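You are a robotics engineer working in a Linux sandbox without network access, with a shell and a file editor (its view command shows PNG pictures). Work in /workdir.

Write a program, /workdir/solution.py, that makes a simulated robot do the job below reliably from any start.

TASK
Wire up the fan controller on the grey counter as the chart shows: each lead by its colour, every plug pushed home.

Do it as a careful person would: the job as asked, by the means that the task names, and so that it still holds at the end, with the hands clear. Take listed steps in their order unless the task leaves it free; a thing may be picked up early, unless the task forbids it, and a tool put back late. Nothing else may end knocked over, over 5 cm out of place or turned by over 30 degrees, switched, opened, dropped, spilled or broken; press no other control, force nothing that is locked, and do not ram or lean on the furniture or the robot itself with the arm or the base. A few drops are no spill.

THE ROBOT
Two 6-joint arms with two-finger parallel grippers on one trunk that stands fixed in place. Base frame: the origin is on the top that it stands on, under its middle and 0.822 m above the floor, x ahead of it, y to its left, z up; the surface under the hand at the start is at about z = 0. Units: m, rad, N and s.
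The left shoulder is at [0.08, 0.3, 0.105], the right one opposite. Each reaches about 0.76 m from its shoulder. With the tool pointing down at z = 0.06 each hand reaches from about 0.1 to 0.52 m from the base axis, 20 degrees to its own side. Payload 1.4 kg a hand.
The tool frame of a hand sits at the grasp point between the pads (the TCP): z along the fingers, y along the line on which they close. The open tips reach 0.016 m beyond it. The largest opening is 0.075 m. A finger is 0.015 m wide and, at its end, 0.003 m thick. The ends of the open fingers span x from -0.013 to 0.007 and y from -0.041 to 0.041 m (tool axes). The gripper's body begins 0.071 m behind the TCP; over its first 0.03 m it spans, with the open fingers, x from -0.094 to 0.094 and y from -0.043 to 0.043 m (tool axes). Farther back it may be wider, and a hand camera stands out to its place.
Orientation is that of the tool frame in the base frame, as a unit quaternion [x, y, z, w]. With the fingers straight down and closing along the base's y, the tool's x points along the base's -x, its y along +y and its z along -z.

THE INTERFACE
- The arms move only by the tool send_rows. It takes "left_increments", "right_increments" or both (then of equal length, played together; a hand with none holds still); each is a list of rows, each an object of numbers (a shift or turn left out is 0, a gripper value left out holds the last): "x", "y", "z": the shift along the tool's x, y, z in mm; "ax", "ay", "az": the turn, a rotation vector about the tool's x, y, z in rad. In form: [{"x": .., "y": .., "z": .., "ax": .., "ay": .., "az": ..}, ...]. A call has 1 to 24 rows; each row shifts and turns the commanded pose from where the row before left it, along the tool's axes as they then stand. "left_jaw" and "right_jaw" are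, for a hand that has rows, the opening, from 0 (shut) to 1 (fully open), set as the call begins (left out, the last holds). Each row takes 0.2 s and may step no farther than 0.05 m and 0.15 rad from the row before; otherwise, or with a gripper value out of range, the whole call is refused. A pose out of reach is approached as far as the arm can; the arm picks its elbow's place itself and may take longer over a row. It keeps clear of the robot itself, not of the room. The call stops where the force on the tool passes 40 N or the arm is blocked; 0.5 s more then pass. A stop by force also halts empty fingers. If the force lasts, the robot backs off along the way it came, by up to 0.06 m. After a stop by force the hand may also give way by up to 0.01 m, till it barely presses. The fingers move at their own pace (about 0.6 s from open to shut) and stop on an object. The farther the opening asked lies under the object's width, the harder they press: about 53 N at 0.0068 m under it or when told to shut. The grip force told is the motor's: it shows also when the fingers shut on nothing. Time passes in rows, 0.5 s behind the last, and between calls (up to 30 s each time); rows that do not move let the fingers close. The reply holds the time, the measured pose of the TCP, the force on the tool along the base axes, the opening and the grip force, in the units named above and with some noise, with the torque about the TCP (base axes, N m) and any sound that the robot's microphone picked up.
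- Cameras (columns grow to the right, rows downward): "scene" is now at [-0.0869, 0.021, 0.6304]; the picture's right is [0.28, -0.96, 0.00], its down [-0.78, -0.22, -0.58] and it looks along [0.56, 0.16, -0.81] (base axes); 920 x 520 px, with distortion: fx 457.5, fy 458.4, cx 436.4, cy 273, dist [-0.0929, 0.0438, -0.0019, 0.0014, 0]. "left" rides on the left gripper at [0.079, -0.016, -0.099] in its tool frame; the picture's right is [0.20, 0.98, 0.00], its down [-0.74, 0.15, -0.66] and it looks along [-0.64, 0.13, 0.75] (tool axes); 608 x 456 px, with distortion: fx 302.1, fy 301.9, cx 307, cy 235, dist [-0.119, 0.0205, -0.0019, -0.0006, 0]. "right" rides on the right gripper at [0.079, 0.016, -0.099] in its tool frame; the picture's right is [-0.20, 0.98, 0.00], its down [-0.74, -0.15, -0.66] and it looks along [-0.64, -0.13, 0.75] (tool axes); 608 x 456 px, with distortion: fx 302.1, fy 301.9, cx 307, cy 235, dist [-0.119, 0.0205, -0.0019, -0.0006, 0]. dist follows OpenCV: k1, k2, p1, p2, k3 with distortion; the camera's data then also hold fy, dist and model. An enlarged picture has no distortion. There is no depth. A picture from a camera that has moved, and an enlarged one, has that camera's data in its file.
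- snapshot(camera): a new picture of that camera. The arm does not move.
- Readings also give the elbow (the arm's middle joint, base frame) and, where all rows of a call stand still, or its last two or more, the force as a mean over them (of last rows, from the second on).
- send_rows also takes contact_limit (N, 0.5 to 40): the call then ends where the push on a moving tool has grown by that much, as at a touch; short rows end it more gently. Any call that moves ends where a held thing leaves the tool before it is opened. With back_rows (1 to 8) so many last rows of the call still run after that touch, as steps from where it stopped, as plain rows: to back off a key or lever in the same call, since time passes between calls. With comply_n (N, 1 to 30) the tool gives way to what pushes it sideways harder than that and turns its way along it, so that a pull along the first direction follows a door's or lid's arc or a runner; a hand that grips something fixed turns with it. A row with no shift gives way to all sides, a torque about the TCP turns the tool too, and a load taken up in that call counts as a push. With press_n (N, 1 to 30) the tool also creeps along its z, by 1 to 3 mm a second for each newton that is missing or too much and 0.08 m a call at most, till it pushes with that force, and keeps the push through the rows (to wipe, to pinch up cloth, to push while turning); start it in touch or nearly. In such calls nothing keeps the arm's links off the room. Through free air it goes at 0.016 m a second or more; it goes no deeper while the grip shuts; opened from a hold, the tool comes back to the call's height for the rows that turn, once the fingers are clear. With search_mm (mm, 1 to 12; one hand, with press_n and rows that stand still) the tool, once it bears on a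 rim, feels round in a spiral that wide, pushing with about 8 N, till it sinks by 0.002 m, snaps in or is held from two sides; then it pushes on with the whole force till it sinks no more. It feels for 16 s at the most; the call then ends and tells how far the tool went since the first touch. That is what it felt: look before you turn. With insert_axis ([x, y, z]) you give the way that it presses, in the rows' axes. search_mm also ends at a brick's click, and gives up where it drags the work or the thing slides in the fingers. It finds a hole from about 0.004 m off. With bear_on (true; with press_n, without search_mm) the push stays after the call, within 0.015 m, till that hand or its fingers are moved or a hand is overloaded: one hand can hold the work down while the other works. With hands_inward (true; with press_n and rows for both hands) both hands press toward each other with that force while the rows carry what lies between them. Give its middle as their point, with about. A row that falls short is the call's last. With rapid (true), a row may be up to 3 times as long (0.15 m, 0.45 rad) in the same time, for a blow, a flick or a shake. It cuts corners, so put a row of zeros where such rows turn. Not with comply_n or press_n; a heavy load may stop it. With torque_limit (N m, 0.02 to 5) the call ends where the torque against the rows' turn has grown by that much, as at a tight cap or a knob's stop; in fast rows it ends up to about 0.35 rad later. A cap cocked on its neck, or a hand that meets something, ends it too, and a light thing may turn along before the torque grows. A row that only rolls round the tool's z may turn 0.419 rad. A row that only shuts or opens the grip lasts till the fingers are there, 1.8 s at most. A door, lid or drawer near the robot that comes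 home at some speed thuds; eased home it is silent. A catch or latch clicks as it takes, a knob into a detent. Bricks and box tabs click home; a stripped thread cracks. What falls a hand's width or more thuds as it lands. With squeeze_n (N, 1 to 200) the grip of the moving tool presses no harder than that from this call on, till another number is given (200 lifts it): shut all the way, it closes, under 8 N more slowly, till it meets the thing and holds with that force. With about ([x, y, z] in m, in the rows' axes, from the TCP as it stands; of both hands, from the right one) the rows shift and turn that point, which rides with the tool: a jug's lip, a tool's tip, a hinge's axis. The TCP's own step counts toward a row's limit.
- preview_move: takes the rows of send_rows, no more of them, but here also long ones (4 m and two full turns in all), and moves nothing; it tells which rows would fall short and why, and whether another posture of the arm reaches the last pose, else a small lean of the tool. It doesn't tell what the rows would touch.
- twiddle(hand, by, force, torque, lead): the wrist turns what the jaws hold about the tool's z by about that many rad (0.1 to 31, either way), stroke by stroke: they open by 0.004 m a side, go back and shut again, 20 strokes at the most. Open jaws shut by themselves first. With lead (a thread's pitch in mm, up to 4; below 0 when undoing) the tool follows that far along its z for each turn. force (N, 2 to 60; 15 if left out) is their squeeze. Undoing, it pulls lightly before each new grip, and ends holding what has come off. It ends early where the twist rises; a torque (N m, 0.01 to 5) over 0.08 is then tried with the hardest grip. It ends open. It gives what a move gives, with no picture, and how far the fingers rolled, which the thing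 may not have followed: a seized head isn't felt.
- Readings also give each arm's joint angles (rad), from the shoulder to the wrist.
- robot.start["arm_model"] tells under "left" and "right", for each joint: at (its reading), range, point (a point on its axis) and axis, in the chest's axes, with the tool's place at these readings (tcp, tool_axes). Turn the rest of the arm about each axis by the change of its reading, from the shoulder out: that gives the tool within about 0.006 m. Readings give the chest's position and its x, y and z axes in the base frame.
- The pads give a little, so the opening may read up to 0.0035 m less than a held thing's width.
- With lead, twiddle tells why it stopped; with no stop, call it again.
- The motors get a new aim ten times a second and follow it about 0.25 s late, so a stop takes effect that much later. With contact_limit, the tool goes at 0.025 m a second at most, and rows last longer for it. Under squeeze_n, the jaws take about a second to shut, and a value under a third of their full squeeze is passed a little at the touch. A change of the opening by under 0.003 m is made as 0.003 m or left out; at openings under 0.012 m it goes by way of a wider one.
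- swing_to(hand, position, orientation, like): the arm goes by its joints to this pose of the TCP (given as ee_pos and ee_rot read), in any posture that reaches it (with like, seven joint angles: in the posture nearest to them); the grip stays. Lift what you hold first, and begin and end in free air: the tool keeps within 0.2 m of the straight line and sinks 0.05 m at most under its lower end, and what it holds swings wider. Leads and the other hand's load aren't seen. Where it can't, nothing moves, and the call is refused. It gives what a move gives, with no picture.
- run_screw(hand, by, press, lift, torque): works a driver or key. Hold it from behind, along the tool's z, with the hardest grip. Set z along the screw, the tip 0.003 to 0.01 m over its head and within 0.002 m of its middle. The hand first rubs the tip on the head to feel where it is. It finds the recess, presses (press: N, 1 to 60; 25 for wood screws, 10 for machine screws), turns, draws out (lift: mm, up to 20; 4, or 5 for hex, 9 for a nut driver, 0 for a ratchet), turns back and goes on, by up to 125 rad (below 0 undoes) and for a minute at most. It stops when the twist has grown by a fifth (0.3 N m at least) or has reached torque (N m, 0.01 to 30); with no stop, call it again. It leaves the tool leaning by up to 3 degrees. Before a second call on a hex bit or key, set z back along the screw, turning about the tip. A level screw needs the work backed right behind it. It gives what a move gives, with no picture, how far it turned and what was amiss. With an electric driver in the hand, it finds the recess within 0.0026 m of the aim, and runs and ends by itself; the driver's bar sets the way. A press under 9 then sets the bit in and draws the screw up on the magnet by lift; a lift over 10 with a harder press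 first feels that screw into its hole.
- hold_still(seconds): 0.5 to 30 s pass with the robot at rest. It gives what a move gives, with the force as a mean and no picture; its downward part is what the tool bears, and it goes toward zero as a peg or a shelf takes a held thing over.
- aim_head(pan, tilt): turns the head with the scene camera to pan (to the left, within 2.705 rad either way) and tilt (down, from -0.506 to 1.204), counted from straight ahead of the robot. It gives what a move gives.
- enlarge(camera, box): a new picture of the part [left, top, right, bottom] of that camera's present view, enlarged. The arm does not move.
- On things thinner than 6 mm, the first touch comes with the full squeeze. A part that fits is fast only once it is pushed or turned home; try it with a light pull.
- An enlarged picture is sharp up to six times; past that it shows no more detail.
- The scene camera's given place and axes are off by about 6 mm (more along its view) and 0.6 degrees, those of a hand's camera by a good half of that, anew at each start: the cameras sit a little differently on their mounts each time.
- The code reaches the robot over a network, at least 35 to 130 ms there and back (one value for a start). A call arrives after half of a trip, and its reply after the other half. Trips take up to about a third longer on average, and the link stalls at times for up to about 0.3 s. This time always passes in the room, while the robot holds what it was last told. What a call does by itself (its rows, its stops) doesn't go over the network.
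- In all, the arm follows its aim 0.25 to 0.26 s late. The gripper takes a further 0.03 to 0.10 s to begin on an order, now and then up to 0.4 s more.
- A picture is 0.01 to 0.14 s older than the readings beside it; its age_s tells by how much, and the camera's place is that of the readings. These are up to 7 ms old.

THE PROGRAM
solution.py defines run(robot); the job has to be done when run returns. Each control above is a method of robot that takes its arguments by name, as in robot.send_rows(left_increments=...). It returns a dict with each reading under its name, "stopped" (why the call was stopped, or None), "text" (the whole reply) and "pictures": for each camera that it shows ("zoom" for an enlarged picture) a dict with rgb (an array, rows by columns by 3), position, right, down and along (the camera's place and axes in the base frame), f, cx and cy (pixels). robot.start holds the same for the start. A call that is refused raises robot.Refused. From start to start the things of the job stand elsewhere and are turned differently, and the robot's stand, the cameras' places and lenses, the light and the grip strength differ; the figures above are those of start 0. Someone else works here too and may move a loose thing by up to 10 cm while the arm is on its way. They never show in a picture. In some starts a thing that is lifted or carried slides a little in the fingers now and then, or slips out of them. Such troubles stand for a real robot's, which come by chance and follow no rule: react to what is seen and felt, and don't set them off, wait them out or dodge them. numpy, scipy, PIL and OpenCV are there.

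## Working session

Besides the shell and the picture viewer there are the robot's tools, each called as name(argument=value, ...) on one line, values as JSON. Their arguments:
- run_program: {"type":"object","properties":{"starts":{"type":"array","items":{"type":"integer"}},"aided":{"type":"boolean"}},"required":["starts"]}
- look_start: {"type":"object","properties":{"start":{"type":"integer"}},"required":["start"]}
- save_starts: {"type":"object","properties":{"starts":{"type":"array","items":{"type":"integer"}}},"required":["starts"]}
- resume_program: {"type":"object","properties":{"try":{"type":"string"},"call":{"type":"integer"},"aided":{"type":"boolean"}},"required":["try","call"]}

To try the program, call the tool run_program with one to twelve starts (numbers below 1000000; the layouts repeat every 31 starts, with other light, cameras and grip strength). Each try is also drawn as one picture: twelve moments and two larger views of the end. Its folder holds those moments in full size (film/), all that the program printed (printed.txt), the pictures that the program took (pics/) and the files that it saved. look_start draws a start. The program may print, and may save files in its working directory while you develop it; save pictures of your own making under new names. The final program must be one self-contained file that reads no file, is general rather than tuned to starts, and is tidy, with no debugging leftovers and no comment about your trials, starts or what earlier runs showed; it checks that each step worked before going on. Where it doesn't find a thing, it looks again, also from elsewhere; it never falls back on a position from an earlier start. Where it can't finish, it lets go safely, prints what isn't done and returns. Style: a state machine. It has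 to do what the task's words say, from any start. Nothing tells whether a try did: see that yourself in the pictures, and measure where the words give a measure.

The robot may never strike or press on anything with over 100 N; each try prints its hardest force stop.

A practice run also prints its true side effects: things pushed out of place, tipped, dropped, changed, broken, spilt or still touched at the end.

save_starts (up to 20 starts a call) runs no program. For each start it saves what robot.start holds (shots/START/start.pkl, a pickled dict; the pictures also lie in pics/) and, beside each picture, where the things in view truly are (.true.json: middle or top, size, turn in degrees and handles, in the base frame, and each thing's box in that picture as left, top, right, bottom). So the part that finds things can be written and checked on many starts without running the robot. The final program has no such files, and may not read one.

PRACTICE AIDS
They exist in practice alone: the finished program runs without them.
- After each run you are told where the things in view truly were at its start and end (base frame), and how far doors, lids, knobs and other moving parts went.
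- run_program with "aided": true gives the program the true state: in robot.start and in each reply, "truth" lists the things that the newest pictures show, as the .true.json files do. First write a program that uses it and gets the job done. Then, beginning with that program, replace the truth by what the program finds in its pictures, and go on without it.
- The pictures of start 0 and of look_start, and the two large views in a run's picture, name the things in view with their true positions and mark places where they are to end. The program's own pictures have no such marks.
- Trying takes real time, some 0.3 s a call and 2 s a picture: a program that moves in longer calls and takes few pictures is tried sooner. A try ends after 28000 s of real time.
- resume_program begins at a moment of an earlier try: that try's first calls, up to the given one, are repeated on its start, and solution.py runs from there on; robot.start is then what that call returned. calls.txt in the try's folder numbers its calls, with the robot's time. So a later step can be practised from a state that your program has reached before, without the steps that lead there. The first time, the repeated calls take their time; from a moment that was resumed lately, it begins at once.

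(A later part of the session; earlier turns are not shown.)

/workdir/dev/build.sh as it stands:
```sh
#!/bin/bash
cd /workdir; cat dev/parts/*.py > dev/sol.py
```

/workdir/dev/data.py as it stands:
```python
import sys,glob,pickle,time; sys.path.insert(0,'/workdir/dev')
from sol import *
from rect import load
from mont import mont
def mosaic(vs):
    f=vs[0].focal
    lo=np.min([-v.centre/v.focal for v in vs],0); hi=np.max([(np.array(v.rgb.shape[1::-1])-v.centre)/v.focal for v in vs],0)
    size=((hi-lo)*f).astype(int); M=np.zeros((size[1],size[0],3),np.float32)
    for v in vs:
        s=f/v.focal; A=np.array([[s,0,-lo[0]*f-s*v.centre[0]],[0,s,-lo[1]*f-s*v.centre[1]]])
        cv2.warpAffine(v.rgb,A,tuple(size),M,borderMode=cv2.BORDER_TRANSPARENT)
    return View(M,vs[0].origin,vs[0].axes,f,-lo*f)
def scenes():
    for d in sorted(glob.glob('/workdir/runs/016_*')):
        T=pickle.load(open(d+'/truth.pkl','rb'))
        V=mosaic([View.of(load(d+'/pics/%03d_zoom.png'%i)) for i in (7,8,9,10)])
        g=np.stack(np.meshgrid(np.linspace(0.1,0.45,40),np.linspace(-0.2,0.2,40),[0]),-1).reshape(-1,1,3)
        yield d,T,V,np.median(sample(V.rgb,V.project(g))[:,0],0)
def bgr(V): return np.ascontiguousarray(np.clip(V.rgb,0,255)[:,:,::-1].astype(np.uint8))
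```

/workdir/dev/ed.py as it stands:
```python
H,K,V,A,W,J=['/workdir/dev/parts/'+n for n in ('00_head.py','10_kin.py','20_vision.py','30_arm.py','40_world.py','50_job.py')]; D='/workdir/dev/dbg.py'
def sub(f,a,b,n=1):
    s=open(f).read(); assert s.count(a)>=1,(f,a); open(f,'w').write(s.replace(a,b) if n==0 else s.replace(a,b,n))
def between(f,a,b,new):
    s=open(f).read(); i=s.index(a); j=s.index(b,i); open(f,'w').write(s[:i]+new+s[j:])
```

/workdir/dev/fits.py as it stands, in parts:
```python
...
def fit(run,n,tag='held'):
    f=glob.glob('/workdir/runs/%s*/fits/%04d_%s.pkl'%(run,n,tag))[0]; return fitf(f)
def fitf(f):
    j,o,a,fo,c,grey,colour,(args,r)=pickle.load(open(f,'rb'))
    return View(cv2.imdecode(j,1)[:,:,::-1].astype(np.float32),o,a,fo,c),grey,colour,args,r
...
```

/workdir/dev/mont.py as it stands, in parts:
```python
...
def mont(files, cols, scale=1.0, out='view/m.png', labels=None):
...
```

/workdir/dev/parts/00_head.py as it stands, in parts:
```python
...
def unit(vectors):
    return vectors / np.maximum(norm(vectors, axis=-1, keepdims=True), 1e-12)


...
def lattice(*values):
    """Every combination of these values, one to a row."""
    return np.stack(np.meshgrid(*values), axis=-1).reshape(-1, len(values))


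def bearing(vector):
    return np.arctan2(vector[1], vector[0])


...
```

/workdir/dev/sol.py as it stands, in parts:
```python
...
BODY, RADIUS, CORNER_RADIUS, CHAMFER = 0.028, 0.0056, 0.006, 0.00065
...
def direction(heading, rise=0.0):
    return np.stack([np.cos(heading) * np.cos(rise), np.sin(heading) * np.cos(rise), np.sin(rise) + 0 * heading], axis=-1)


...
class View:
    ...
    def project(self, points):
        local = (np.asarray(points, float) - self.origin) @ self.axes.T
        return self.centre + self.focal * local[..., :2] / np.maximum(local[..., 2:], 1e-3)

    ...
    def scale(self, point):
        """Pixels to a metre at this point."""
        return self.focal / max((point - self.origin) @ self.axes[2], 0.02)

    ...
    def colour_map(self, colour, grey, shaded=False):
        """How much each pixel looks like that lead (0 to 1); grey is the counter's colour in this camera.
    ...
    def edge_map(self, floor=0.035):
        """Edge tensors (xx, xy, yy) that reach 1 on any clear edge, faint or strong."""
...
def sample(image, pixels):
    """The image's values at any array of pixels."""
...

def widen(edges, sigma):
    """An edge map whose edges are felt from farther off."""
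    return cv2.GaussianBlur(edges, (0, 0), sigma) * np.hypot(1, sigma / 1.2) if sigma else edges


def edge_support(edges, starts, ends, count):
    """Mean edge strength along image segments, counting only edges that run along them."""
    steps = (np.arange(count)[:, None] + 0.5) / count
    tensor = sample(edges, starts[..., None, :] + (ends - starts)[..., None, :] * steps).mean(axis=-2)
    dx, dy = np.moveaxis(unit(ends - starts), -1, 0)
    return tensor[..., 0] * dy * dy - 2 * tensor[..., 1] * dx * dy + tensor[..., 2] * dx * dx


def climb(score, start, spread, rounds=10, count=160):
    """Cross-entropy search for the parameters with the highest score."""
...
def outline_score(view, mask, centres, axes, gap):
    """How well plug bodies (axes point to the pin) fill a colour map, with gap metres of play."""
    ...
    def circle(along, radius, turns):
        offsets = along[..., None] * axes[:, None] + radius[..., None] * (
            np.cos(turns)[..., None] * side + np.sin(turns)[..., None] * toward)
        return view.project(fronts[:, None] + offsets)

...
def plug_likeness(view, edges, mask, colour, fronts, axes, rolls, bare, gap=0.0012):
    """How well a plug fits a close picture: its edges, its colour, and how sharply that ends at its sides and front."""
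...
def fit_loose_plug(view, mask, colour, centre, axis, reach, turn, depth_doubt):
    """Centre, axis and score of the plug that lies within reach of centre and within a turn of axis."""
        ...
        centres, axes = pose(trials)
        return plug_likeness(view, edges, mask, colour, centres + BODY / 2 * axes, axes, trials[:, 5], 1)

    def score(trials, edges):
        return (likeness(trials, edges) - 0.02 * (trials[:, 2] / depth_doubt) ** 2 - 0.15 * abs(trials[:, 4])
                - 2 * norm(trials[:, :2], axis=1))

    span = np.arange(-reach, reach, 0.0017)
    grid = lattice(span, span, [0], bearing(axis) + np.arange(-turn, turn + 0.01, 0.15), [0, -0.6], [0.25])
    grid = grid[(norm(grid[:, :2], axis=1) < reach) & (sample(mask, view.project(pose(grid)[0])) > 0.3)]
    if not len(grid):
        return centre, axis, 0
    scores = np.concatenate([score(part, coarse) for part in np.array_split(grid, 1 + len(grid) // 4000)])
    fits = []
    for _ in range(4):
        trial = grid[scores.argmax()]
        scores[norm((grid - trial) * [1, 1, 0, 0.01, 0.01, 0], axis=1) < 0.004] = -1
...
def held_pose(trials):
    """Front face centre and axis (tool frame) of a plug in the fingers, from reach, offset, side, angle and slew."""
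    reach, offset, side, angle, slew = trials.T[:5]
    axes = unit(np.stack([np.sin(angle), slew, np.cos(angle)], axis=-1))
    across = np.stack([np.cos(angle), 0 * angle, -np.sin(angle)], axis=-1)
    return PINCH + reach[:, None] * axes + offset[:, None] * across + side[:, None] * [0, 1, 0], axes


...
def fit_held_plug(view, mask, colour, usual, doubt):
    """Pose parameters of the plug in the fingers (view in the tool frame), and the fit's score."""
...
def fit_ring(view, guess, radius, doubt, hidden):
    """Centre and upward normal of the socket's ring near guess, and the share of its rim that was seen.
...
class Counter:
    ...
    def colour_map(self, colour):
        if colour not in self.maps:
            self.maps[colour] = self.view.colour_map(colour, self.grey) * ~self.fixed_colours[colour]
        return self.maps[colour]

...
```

View /workdir/view/m0.png

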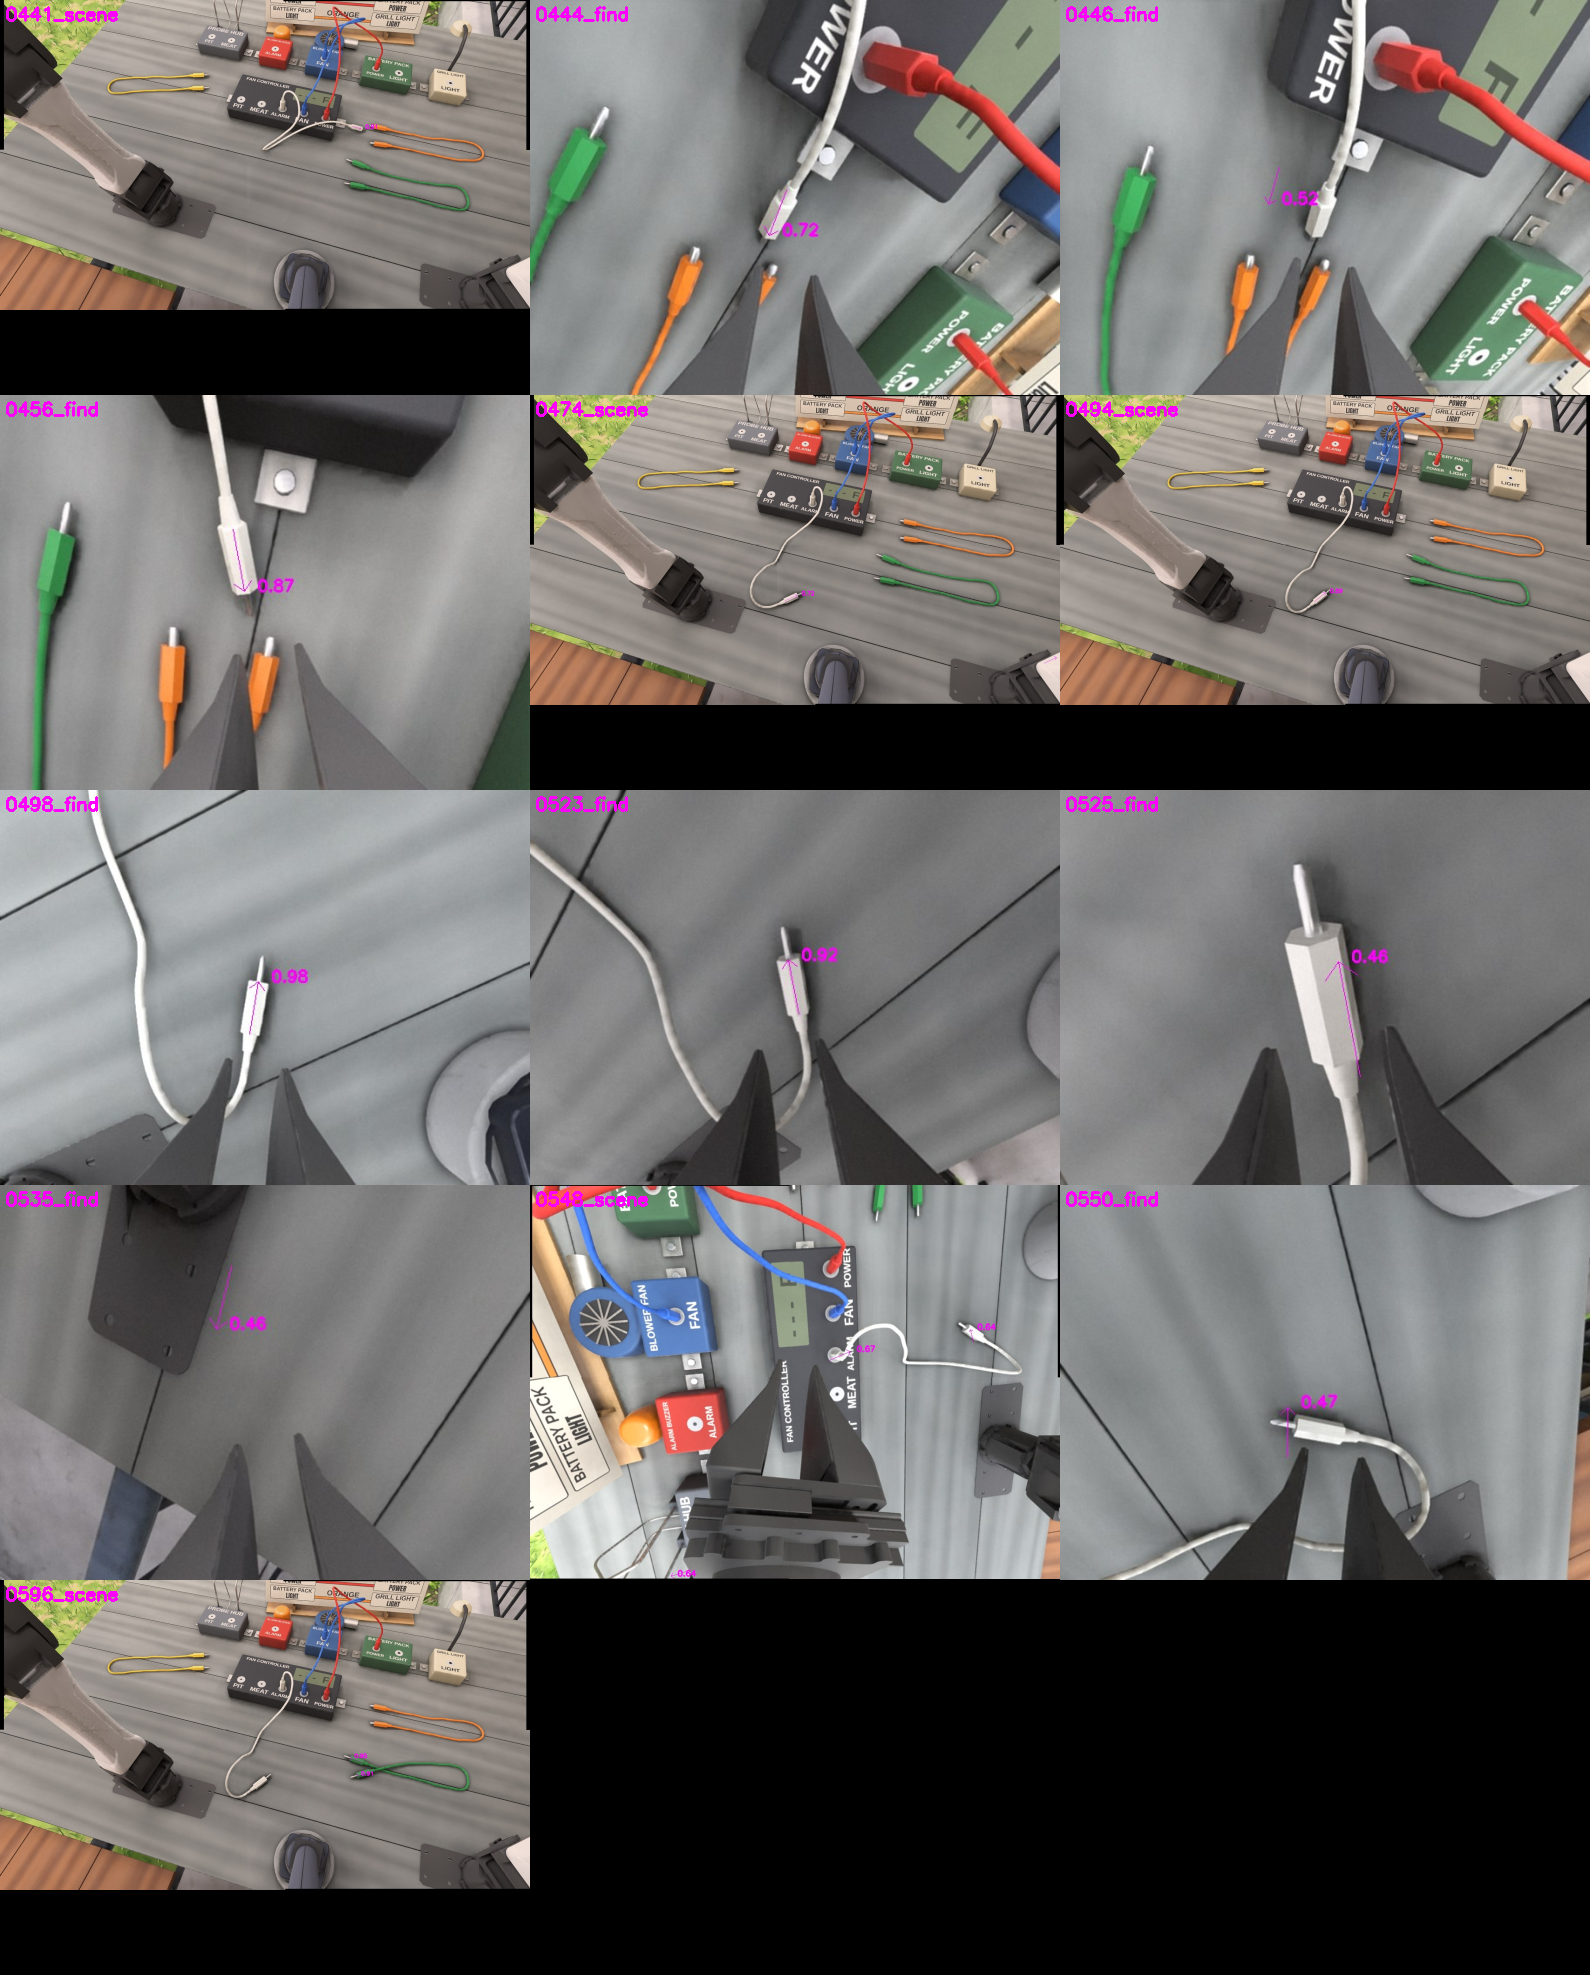

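```bash
cd /workdir && cat dev/fits.py; cat /tmp/p8.py; ls runs/*/fits/*loose.pkl | cut -d/ -f2 | uniq -c
```

```text
import sys; sys.path.insert(0,'/workdir/dev')
from data import *
np.set_printoptions(precision=2,suppress=True,linewidth=200)
def fit(run,n,tag='held'):
    f=glob.glob('/workdir/runs/%s*/fits/%04d_%s.pkl'%(run,n,tag))[0]; return fitf(f)
def fitf(f):
    j,o,a,fo,c,grey,colour,(args,r)=pickle.load(open(f,'rb'))
    return View(cv2.imdecode(j,1)[:,:,::-1].astype(np.float32),o,a,fo,c),grey,colour,args,r
def draw(view,p,colour):
    im=bgr(view)
    A,B=[c[0] for c in ridge_points(view,*held_pose(p[None]),p[5:],(0,BODY))]
    for a,b in [*zip(A,B),*zip(A,A[1:]),*zip(B,B[1:])]: cv2.line(im,tuple((a*16).astype(int)),tuple((b*16).astype(int)),(255,0,255),1,cv2.LINE_AA,4)
    return im
def pic(run,call):
    d=sorted(glob.glob('/workdir/runs/%s*'%run))[-1]
    ks=[int(l.split()[0]) for l in open(d+'/calls.txt') if l.split()[-1]=='enlarge']
    fs=sorted(glob.glob(d+'/pics/*_zoom.png'),key=lambda f:int(f.split('/')[-1].split('_')[0]))
    return View.of(load(fs[ks.index(call)-len(ks)]))
def counter_at(run,n):
    d=pickle.load(open(glob.glob('/workdir/runs/%s*/st/%d.pkl'%(run,n))[0],'rb')); c=Counter(None); vars(c).update(d['counter'])
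    (j,*cam),fixed=pickle.load(open(d['view'],'rb')); c.view=View(cv2.imdecode(j,1)[:,:,::-1].astype(np.float32),*cam)
    c.fixed_colours={k:np.unpackbits(v)[:s[0]*s[1]].reshape(s)>0 for k,(v,s) in fixed.items()}; c.maps={}
    return c,d
def crop(V,p,half=70):
    u=np.maximum(V.project(p).astype(int)-half,0); return View(V.rgb[u[1]:u[1]+2*half,u[0]:u[0]+2*half],V.origin,V.axes,V.focal,V.centre-u)
import sys,time; sys.path.insert(0,'/workdir/dev')
from fits import *; from mont import mont
from multiprocessing import Pool
def one(f):
    V,grey,col,args,r=fitf(f)
    if col!='white' or len(args)<5: return None
    c,ax,s=fit_loose_plug(V,V.colour_map(col,grey,True),col,*args)
    im=bgr(V); u=V.project([c-ax*BODY/2,c+ax*BODY/2]).astype(int); cv2.arrowedLine(im,tuple(u[0]),tuple(u[1]),(255,0,255),2,tipLength=0.2)
    im=cv2.resize(im,(304,227),interpolation=cv2.INTER_AREA)
    return im,'%s %.2f z%d r%d'%(f[-14:-10],s,c[2]*1000,np.degrees(np.arcsin(ax[2])))
fs=sorted(glob.glob('/workdir/runs/039*/fits/*_loose.pkl'))
with Pool(2) as P: R=[r for r in P.map(one,fs) if r]
mont([r[0] for r in R],6,1,'/workdir/view/m0.png',[r[1] for r in R])
     87 037_start0
     49 039_start0
     60 040_start0
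```

```bash
cd /workdir && cat > /tmp/q1.py <<'E'
import sys,time; sys.path.insert(0,'/workdir/dev')
from fits import *; from mont import mont
ims=[];lab=[]
for n in (525,446,444,523):
    V,grey,col,args,r=fit('040',n,'loose'); print(n,args,r)
    m=V.colour_map(col,grey,True); e=V.edge_map()
    ims+=[bgr(V),cv2.cvtColor((m*127).astype(np.uint8),cv2.COLOR_GRAY2BGR),cv2.cvtColor(np.clip((e[...,0]+e[...,2])*255,0,255).astype(np.uint8),cv2.COLOR_GRAY2BGR)]; lab+=[str(n)]*3
    u=V.project(args[0]).astype(int); cv2.circle(ims[-3],tuple(u),4,(0,0,255),-1)
mont(ims,3,0.8,'/workdir/view/m0.png',lab)
E
python /tmp/q1.py
```

```text
525 (array([0.12, 0.11, 0.  ]), array([ 0.83, -0.56, -0.  ]), 0.016, 0.4, 0.004) (array([0.12, 0.11, 0.01]), array([ 0.83, -0.56,  0.05]), np.float64(0.462069554015973))
446 (array([ 0.35, -0.05,  0.  ]), array([ 0.23, -0.97, -0.  ]), 0.05, 0.9, 0.005) (array([ 0.32, -0.04,  0.  ]), array([ 0.18, -0.88, -0.43]), np.float64(0.5221748389118425))
444 (array([ 0.36, -0.04,  0.  ]), array([ 0.34, -0.79, -0.51]), 0.05, 0.9, 0.005) (array([ 0.35, -0.05,  0.  ]), array([ 0.22, -0.94, -0.26]), np.float64(0.7201868053711342))
523 (array([0.12, 0.11, 0.01]), array([ 0.84, -0.54, -0.  ]), 0.05, 0.9, 0.005) (array([0.12, 0.11, 0.  ]), array([ 0.81, -0.55, -0.2 ]), np.float64(0.9228941108805417))
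```

View /workdir/view/m0.png

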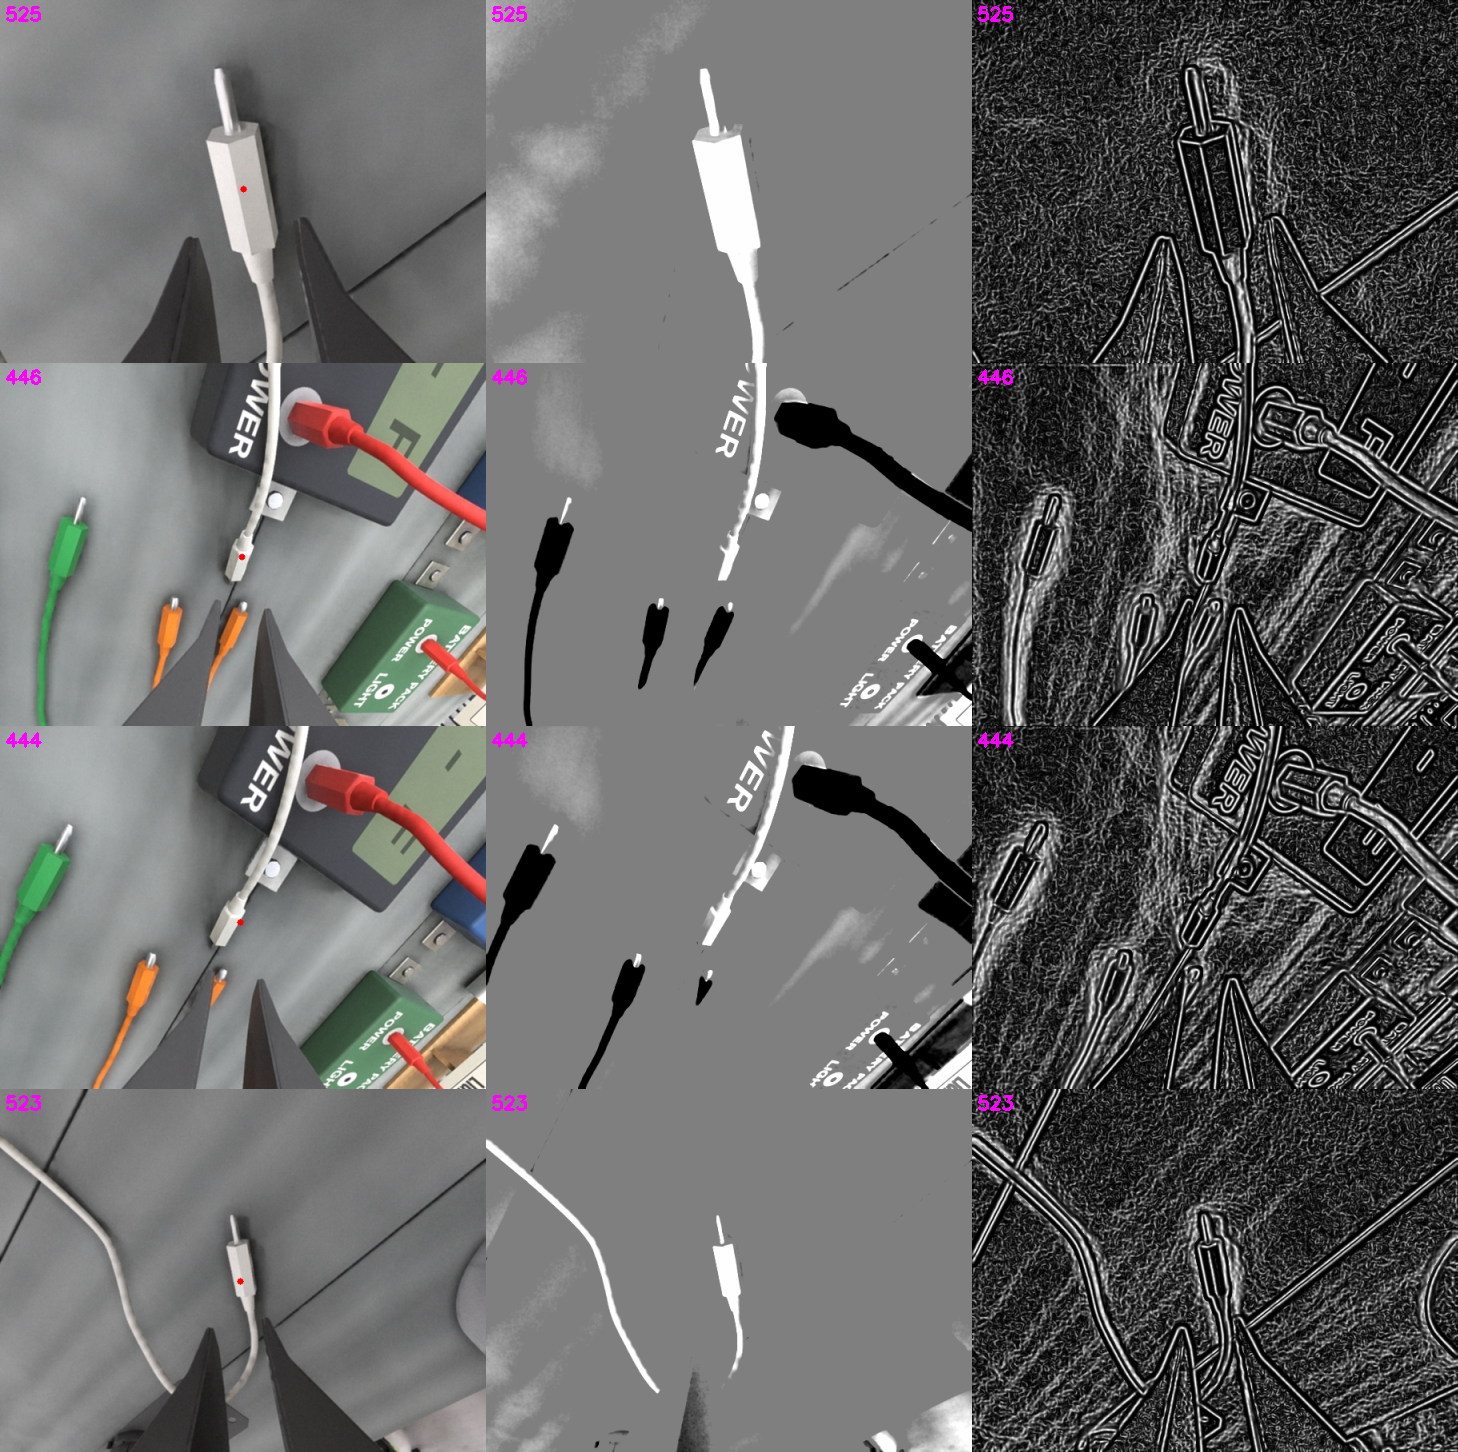

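```bash
cd /workdir && cp dev/sol.py /tmp/sol_old.py && python - <<'E'
import sys; sys.path.insert(0,'dev')
from ed import *
between(V,'def widen(edges, sigma):','def edge_support','''def widen(edges, sigma):
    """An edge map whose edges are felt from farther off, without the grain that has no direction."""
    tensor = cv2.GaussianBlur(edges, (0, 0), sigma) * np.float32(np.hypot(1, sigma / 1.2))
    xx, xy, yy = cv2.split(tensor)
    grain = (xx + yy - np.hypot(xx - yy, 2 * xy)) / 2
    return np.minimum(cv2.merge([xx - grain, xy, yy - grain]), np.float32(np.inf))


''')
sub(V,'np.minimum(cv2.merge([xx - grain, xy, yy - grain]), np.float32(np.inf))','cv2.merge([xx - grain, xy, yy - grain])')
sub(V,'[0, -0.6], [0.25])','[0, -0.5, -0.9], [0.25])')
E
sh dev/build.sh
cat > /tmp/q2.py <<'E'
import sys,time; sys.path.insert(0,'/workdir/dev'); sys.path.insert(0,'/tmp')
from fits import *; from mont import mont
import sol_old
from multiprocessing import Pool
def one(f):
    V,grey,col,args,r=fitf(f)
    if len(args)<5: return None
    m=V.colour_map(col,grey,True)
    t=time.time(); o=sol_old.fit_loose_plug(V,m,col,*args); t1=time.time()
    c,ax,s=fit_loose_plug(V,m,col,*args); t2=time.time()
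    im=bgr(V)
    for (cc,aa,_),k in ((o,(0,255,255)),((c,ax,s),(255,0,255))):
        u=V.project([cc-aa*BODY/2,cc+aa*BODY/2]).astype(int); cv2.arrowedLine(im,tuple(u[0]),tuple(u[1]),k,2,tipLength=0.2)
    im=cv2.resize(im,(304,227),interpolation=cv2.INTER_AREA)
    return im,'%s %s %.2f>%.2f r%d'%(f[14:17],f[-14:-10],o[2],s,np.degrees(np.arcsin(ax[2]))),o[2],s,norm(c-o[0]),t1-t,t2-t1
fs=sorted(glob.glob('/workdir/runs/0[34]*/fits/*_loose.pkl'))
with Pool(2) as P: R=[r for r in P.map(one,fs) if r]
print(len(R),np.mean([r[2:] for r in R],axis=0))
R=[r for r in R if abs(r[2]-r[3])>0.08 or r[4]>0.005 or r[3]<0.75]
mont([r[0] for r in R],6,1,'/workdir/view/m0.png',[r[1] for r in R])
E
OMP_NUM_THREADS=1 python /tmp/q2.py
```

```text
196 [0.89 0.88 0.   0.29 0.38]
```

View /workdir/view/m0.png

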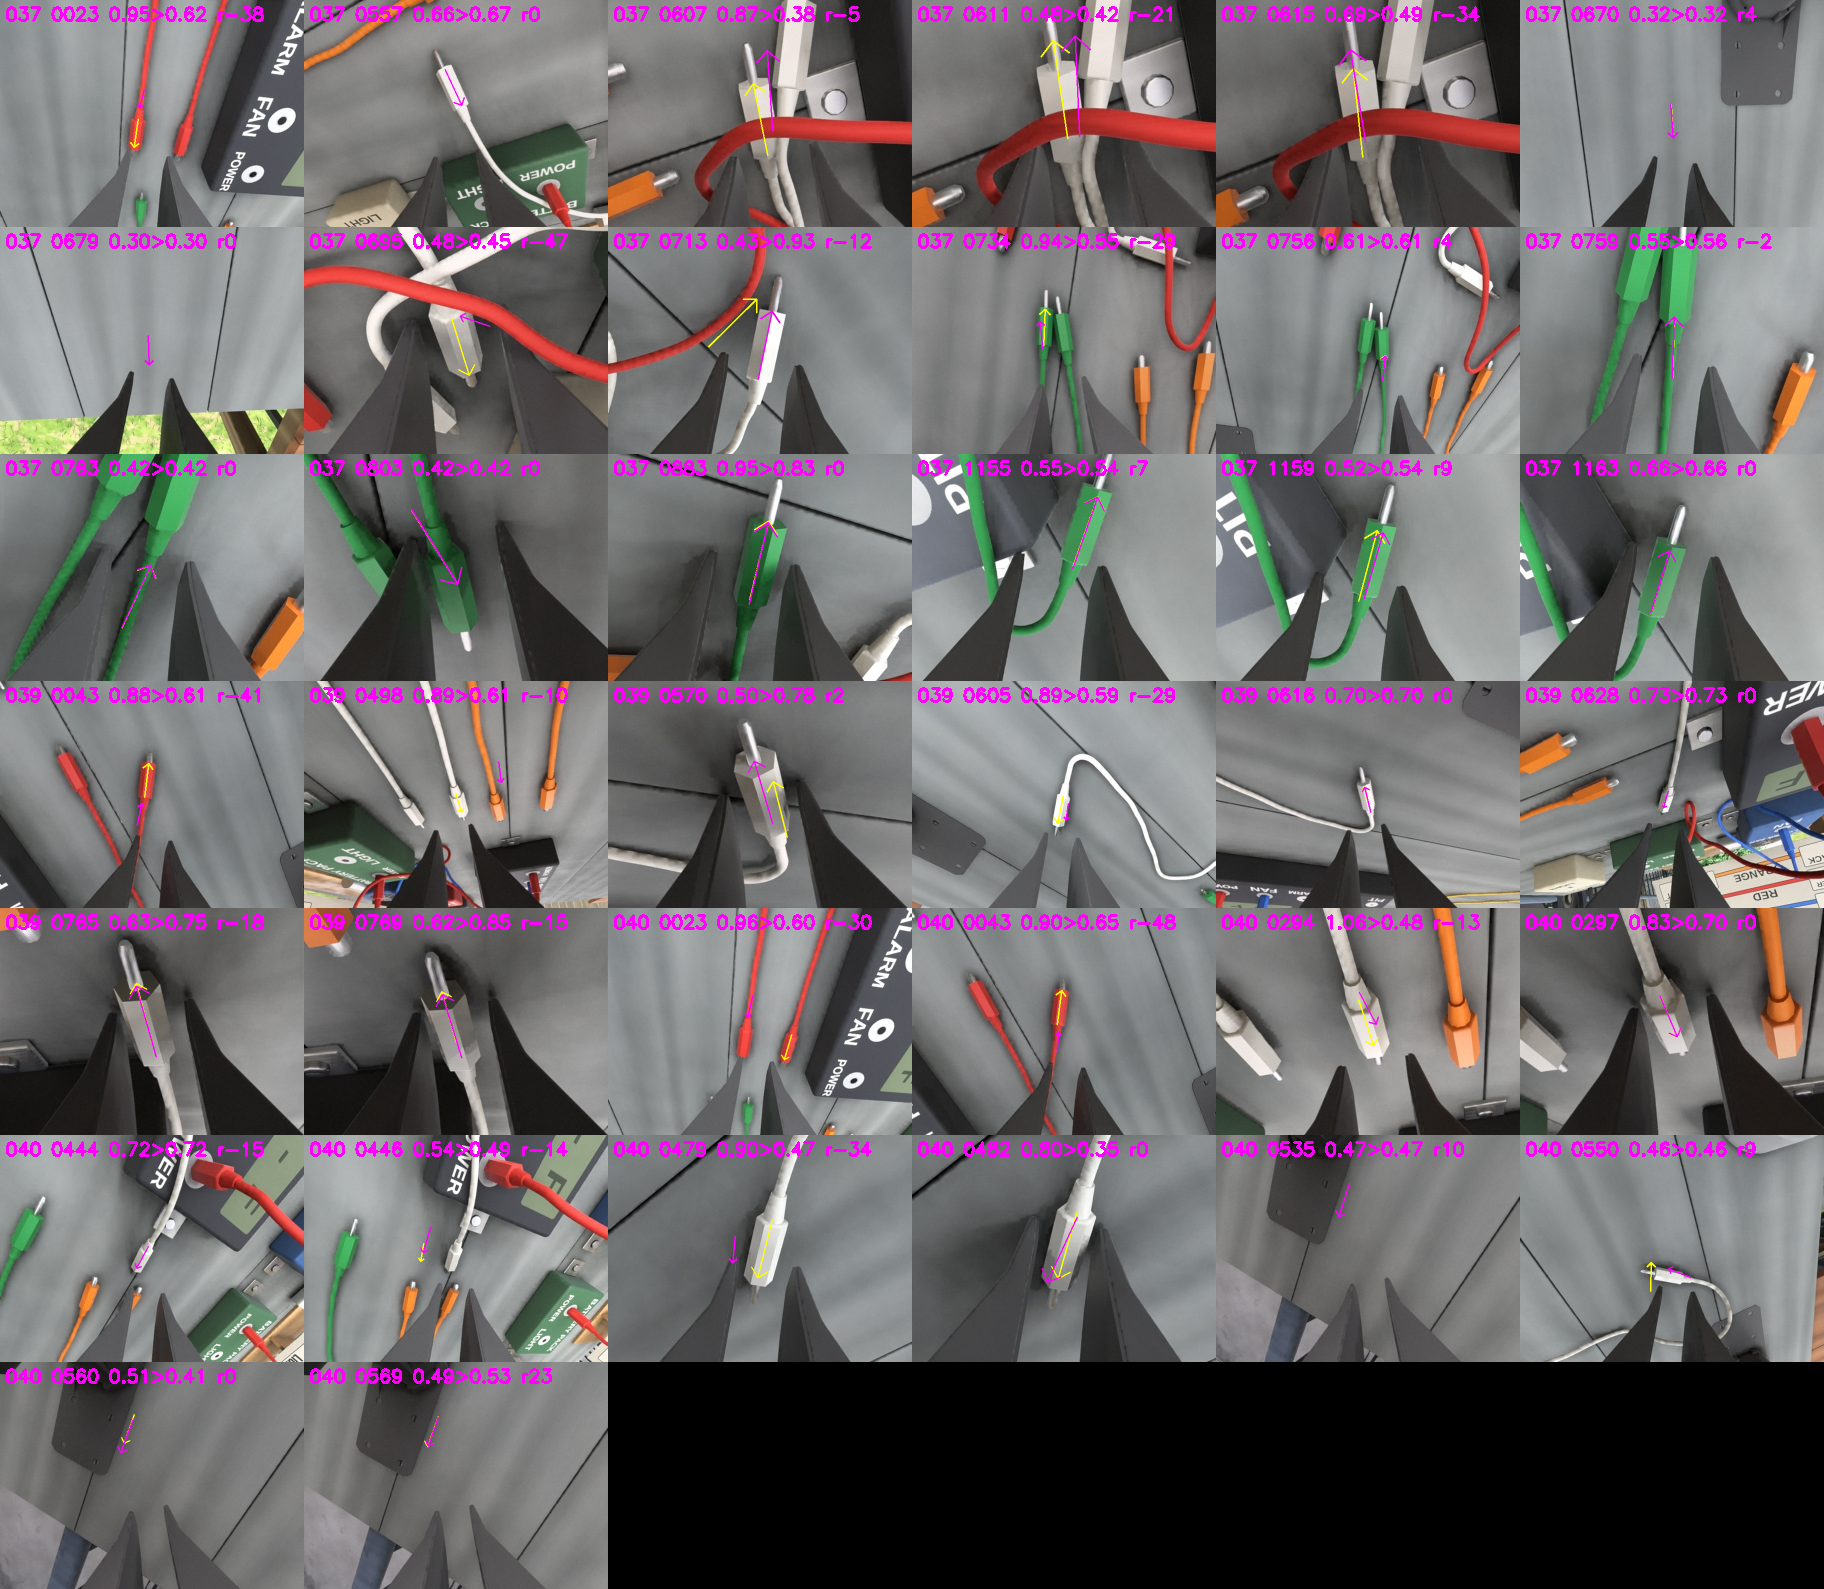

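```bash
cd /workdir && cat > /tmp/q3.py <<'E'
import sys,time; sys.path.insert(0,'/workdir/dev'); sys.path.insert(0,'/tmp')
from fits import *; from mont import mont
import sol_old
from multiprocessing import Pool
cv2.setNumThreads(1)
def wd(edges,sigma,iso,cap):
    t=cv2.GaussianBlur(edges,(0,0),sigma)*np.float32(np.hypot(1,sigma/1.2)); xx,xy,yy=cv2.split(t)
    g=(xx+yy-np.hypot(xx-yy,2*xy))/2*iso; t=cv2.merge([xx-g,xy,yy-g])
    return t/np.maximum(t[...,0]+t[...,2],1)[...,None] if cap else t
def fl(view, mask, colour, centre, axis, reach, turn, depth_doubt, iso,cap,ow,rises,n):
    edges, sight = view.edge_map(), unit(centre - view.origin)
    coarse, wide = (wd(edges, size * view.scale(centre),iso,cap) for size in (0.001, 0.0005))
    def pose(trials): return centre + trials[:, :3] @ [[1, 0, 0], [0, 1, 0], sight], direction(*trials[:, 3:5].T)
    def likeness(trials, edges):
        centres, axes = pose(trials)
        return plug_likeness(view, edges, mask, colour, centres + BODY / 2 * axes, axes, trials[:, 5], 1)
    def score(trials, edges):
        return (likeness(trials, edges) - 0.02 * (trials[:, 2] / depth_doubt) ** 2 - 0.15 * abs(trials[:, 4]) - 2 * norm(trials[:, :2], axis=1))
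    span = np.arange(-reach, reach, 0.0017)
    grid = lattice(span, span, [0], bearing(axis) + np.arange(-turn, turn + 0.01, 0.15), rises, [0.25])
    grid = grid[(norm(grid[:, :2], axis=1) < reach) & (sample(mask, view.project(pose(grid)[0])) > 0.3)]
    if not len(grid): return centre, axis, 0, 0
    m1=mask-1 if colour=='white' else mask
    def first(t,e,gap): return score(t,e)+(ow*outline_score(view,m1,*pose(t),gap) if ow else 0)
    scores = np.concatenate([first(part, coarse,0.002) for part in np.array_split(grid, 1 + len(grid) // 4000)])
    fits = []
    for _ in range(n):
        trial = grid[scores.argmax()]
        scores[norm((grid - trial) * [1, 1, 0, 0.01, 0.006, 0], axis=1) < 0.004] = -1
        trial, _ = climb(lambda t: first(t, wide,0.0012), trial, [0.001, 0.001, depth_doubt, 0.07, 0.2, 0.3], 8, 120)
        fits.append(climb(lambda t: score(t, edges), trial, [0.0003, 0.0003, depth_doubt / 3, 0.015, 0.07, 0.08], 8, 120))
        if fits[-1][1] > 0.85: break
    trial,v = max(fits, key=lambda fit: fit[1]); trial=trial[None]
    return *(part[0] for part in pose(trial)), likeness(trial, edges)[0],v
VAR=[(0,0,0,[0,-0.6],4),(1,1,0,[0,-0.6],4),(0,1,0,[0,-0.6],4),(1,1,1,[0,-0.6],4),(0,0,1,[0,-0.6],4),(1,1,1,[0,-0.5,-0.9],8),(0.5,1,1,[0,-0.6],8),(1,0,2,[0,-0.6],8)]
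def one(f):
    V,grey,col,args,r=fitf(f)
    if len(args)<5: return None
    m=V.colour_map(col,grey,True); out=[]
    for v in VAR:
        t=time.time(); r=fl(V,m,col,*args,*v); out.append((r[3],time.time()-t))
    return out
fs=sorted(glob.glob('/workdir/runs/0[34]*/fits/*_loose.pkl'))
with Pool(2) as P: R=np.array([r for r in P.map(one,fs) if r])
best=R[...,0].max(axis=1); ok=best>0.6
for i,v in enumerate(VAR):
    bad=ok&(R[:,i,0]<best-0.1); print(v,'miss',bad.sum(),'of',ok.sum(),'loss %.3f'%(best-R[:,i,0])[ok].mean(),'t %.2f'%R[:,i,1].mean(),[fs[k][14:17]+fs[k][-15:-10] for k in np.flatnonzero(bad)][:8])
E
OMP_NUM_THREADS=1 python /tmp/q3.py
```

```text
(0, 0, 0, [0, -0.6], 4) miss 11 of 188 loss 0.023 t 0.28 ['037/0611', '037/0695', '037/0713', '037/0756', '037/0759', '037/0803', '039/0570', '039/0765']
(1, 1, 0, [0, -0.6], 4) miss 7 of 188 loss 0.017 t 0.28 ['037/0607', '037/0611', '037/0759', '039/0498', '039/0765', '040/0446', '040/0550']
(0, 1, 0, [0, -0.6], 4) miss 4 of 188 loss 0.009 t 0.28 ['037/0611', '037/0759', '040/0446', '040/0550']
(1, 1, 1, [0, -0.6], 4) miss 6 of 188 loss 0.011 t 0.36 ['037/0570', '037/0611', '037/0759', '040/0326', '040/0477', '040/0550']
(0, 0, 1, [0, -0.6], 4) miss 7 of 188 loss 0.012 t 0.36 ['037/0570', '037/0611', '037/0759', '039/0785', '040/0477', '040/0525', '040/0550']
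(1, 1, 1, [0, -0.5, -0.9], 8) miss 4 of 188 loss 0.009 t 0.54 ['037/0570', '037/0759', '040/0377', '040/0525']
(0.5, 1, 1, [0, -0.6], 8) miss 4 of 188 loss 0.008 t 0.42 ['037/0570', '037/0615', '037/0759', '040/0477']
(1, 0, 2, [0, -0.6], 8) miss 8 of 188 loss 0.015 t 0.43 ['037/0570', '037/0611', '037/0615', '037/0655', '039/0570', '040/0477', '040/0525', '040/0550']
```

```bash
cd /workdir && python - <<'E'
import sys; sys.path.insert(0,'dev')
from ed import *
between(V,'def widen(edges, sigma):','def edge_support','''def widen(edges, sigma):
    """An edge map whose edges are felt from farther off; crowded ones count no more than one."""
    tensor = cv2.GaussianBlur(edges, (0, 0), sigma) * np.float32(np.hypot(1, sigma / 1.2))
    return tensor / np.maximum(tensor[..., :1] + tensor[..., 2:], 1)


''')
between(V,'''    span = np.arange(-reach, reach, 0.0017)''','''def held_pose(trials):''','''    span = np.arange(-reach, reach, 0.0017)
    grid = lattice(span, span, [0], bearing(axis) + np.arange(-turn, turn + 0.01, 0.15), [0, -0.6], [0.25])
    grid = grid[(norm(grid[:, :2], axis=1) < reach) & (sample(mask, view.project(pose(grid)[0])) > 0.3)]
    if not len(grid):
        return centre, axis, 0
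    by_edges, by_outline = np.hstack([(score(part, coarse), outline_score(view, mask, *pose(part), 0.002))
                                      for part in np.array_split(grid, 1 + len(grid) // 4000)])
    fits = []
    for weight in (1, 0) * 4:
        trial = grid[(by_edges + weight * by_outline).argmax()]
        by_edges[norm((grid - trial) * [1, 1, 0, 0.01, 0.006, 0], axis=1) < 0.004] = -9
        trial, _ = climb(lambda t: score(t, wide), trial, [0.001, 0.001, depth_doubt, 0.07, 0.2, 0.3], 8, 120)
        fits.append(climb(lambda t: score(t, edges), trial, [0.0003, 0.0003, depth_doubt / 3, 0.015, 0.07, 0.08], 8, 120))
        if fits[-1][1] > 0.85:
            break
    trial = max(fits, key=lambda fit: fit[1])[0][None]
    return *(part[0] for part in pose(trial)), likeness(trial, edges)[0]


''')
E
sh dev/build.sh; OMP_NUM_THREADS=1 python /tmp/q2.py
cat > /tmp/q4.py <<'E'
import sys,time; sys.path.insert(0,'/workdir/dev'); sys.path.insert(0,'/tmp')
from fits import *
import sol_old
from multiprocessing import Pool
cv2.setNumThreads(1)
def one(f):
    V,grey,col,args,r=fitf(f)
    if 'held' in f:
        m=V.colour_map(col,grey,True); o=sol_old.fit_held_plug(V,m,col,*args); n=fit_held_plug(V,m,col,*args); return 0,o[1],n[1],np.degrees(abs(o[0][3]-n[0][3]))
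    h=np.zeros(V.rgb.shape[:2],bool); o=sol_old.fit_ring(V,*args,h); n=fit_ring(V,*args,h); return 1,o[2],n[2],1000*norm(o[0]-n[0])
fs=sorted(glob.glob('/workdir/runs/040*/fits/*_held.pkl')+glob.glob('/workdir/runs/040*/fits/*_ring.pkl'))
with Pool(2) as P: R=np.array(P.map(one,fs))
for k in (0,1):
    r=R[R[:,0]==k]; print(len(r),r.mean(axis=0),(r[:,2]-r[:,1]).min(),(r[:,2]-r[:,1]).max(),r[:,3].max())
E
OMP_NUM_THREADS=1 python /tmp/q4.py
```

```text
196 [0.89 0.91 0.   0.29 0.39]
53 [0.   0.9  0.9  0.06] -0.0024723339638403896 0.00409966007831275 0.380569422460111
37 [1.   0.8  0.8  0.03] -0.0003084606250347566 0.0001828629995899167 0.15871070745259594
```

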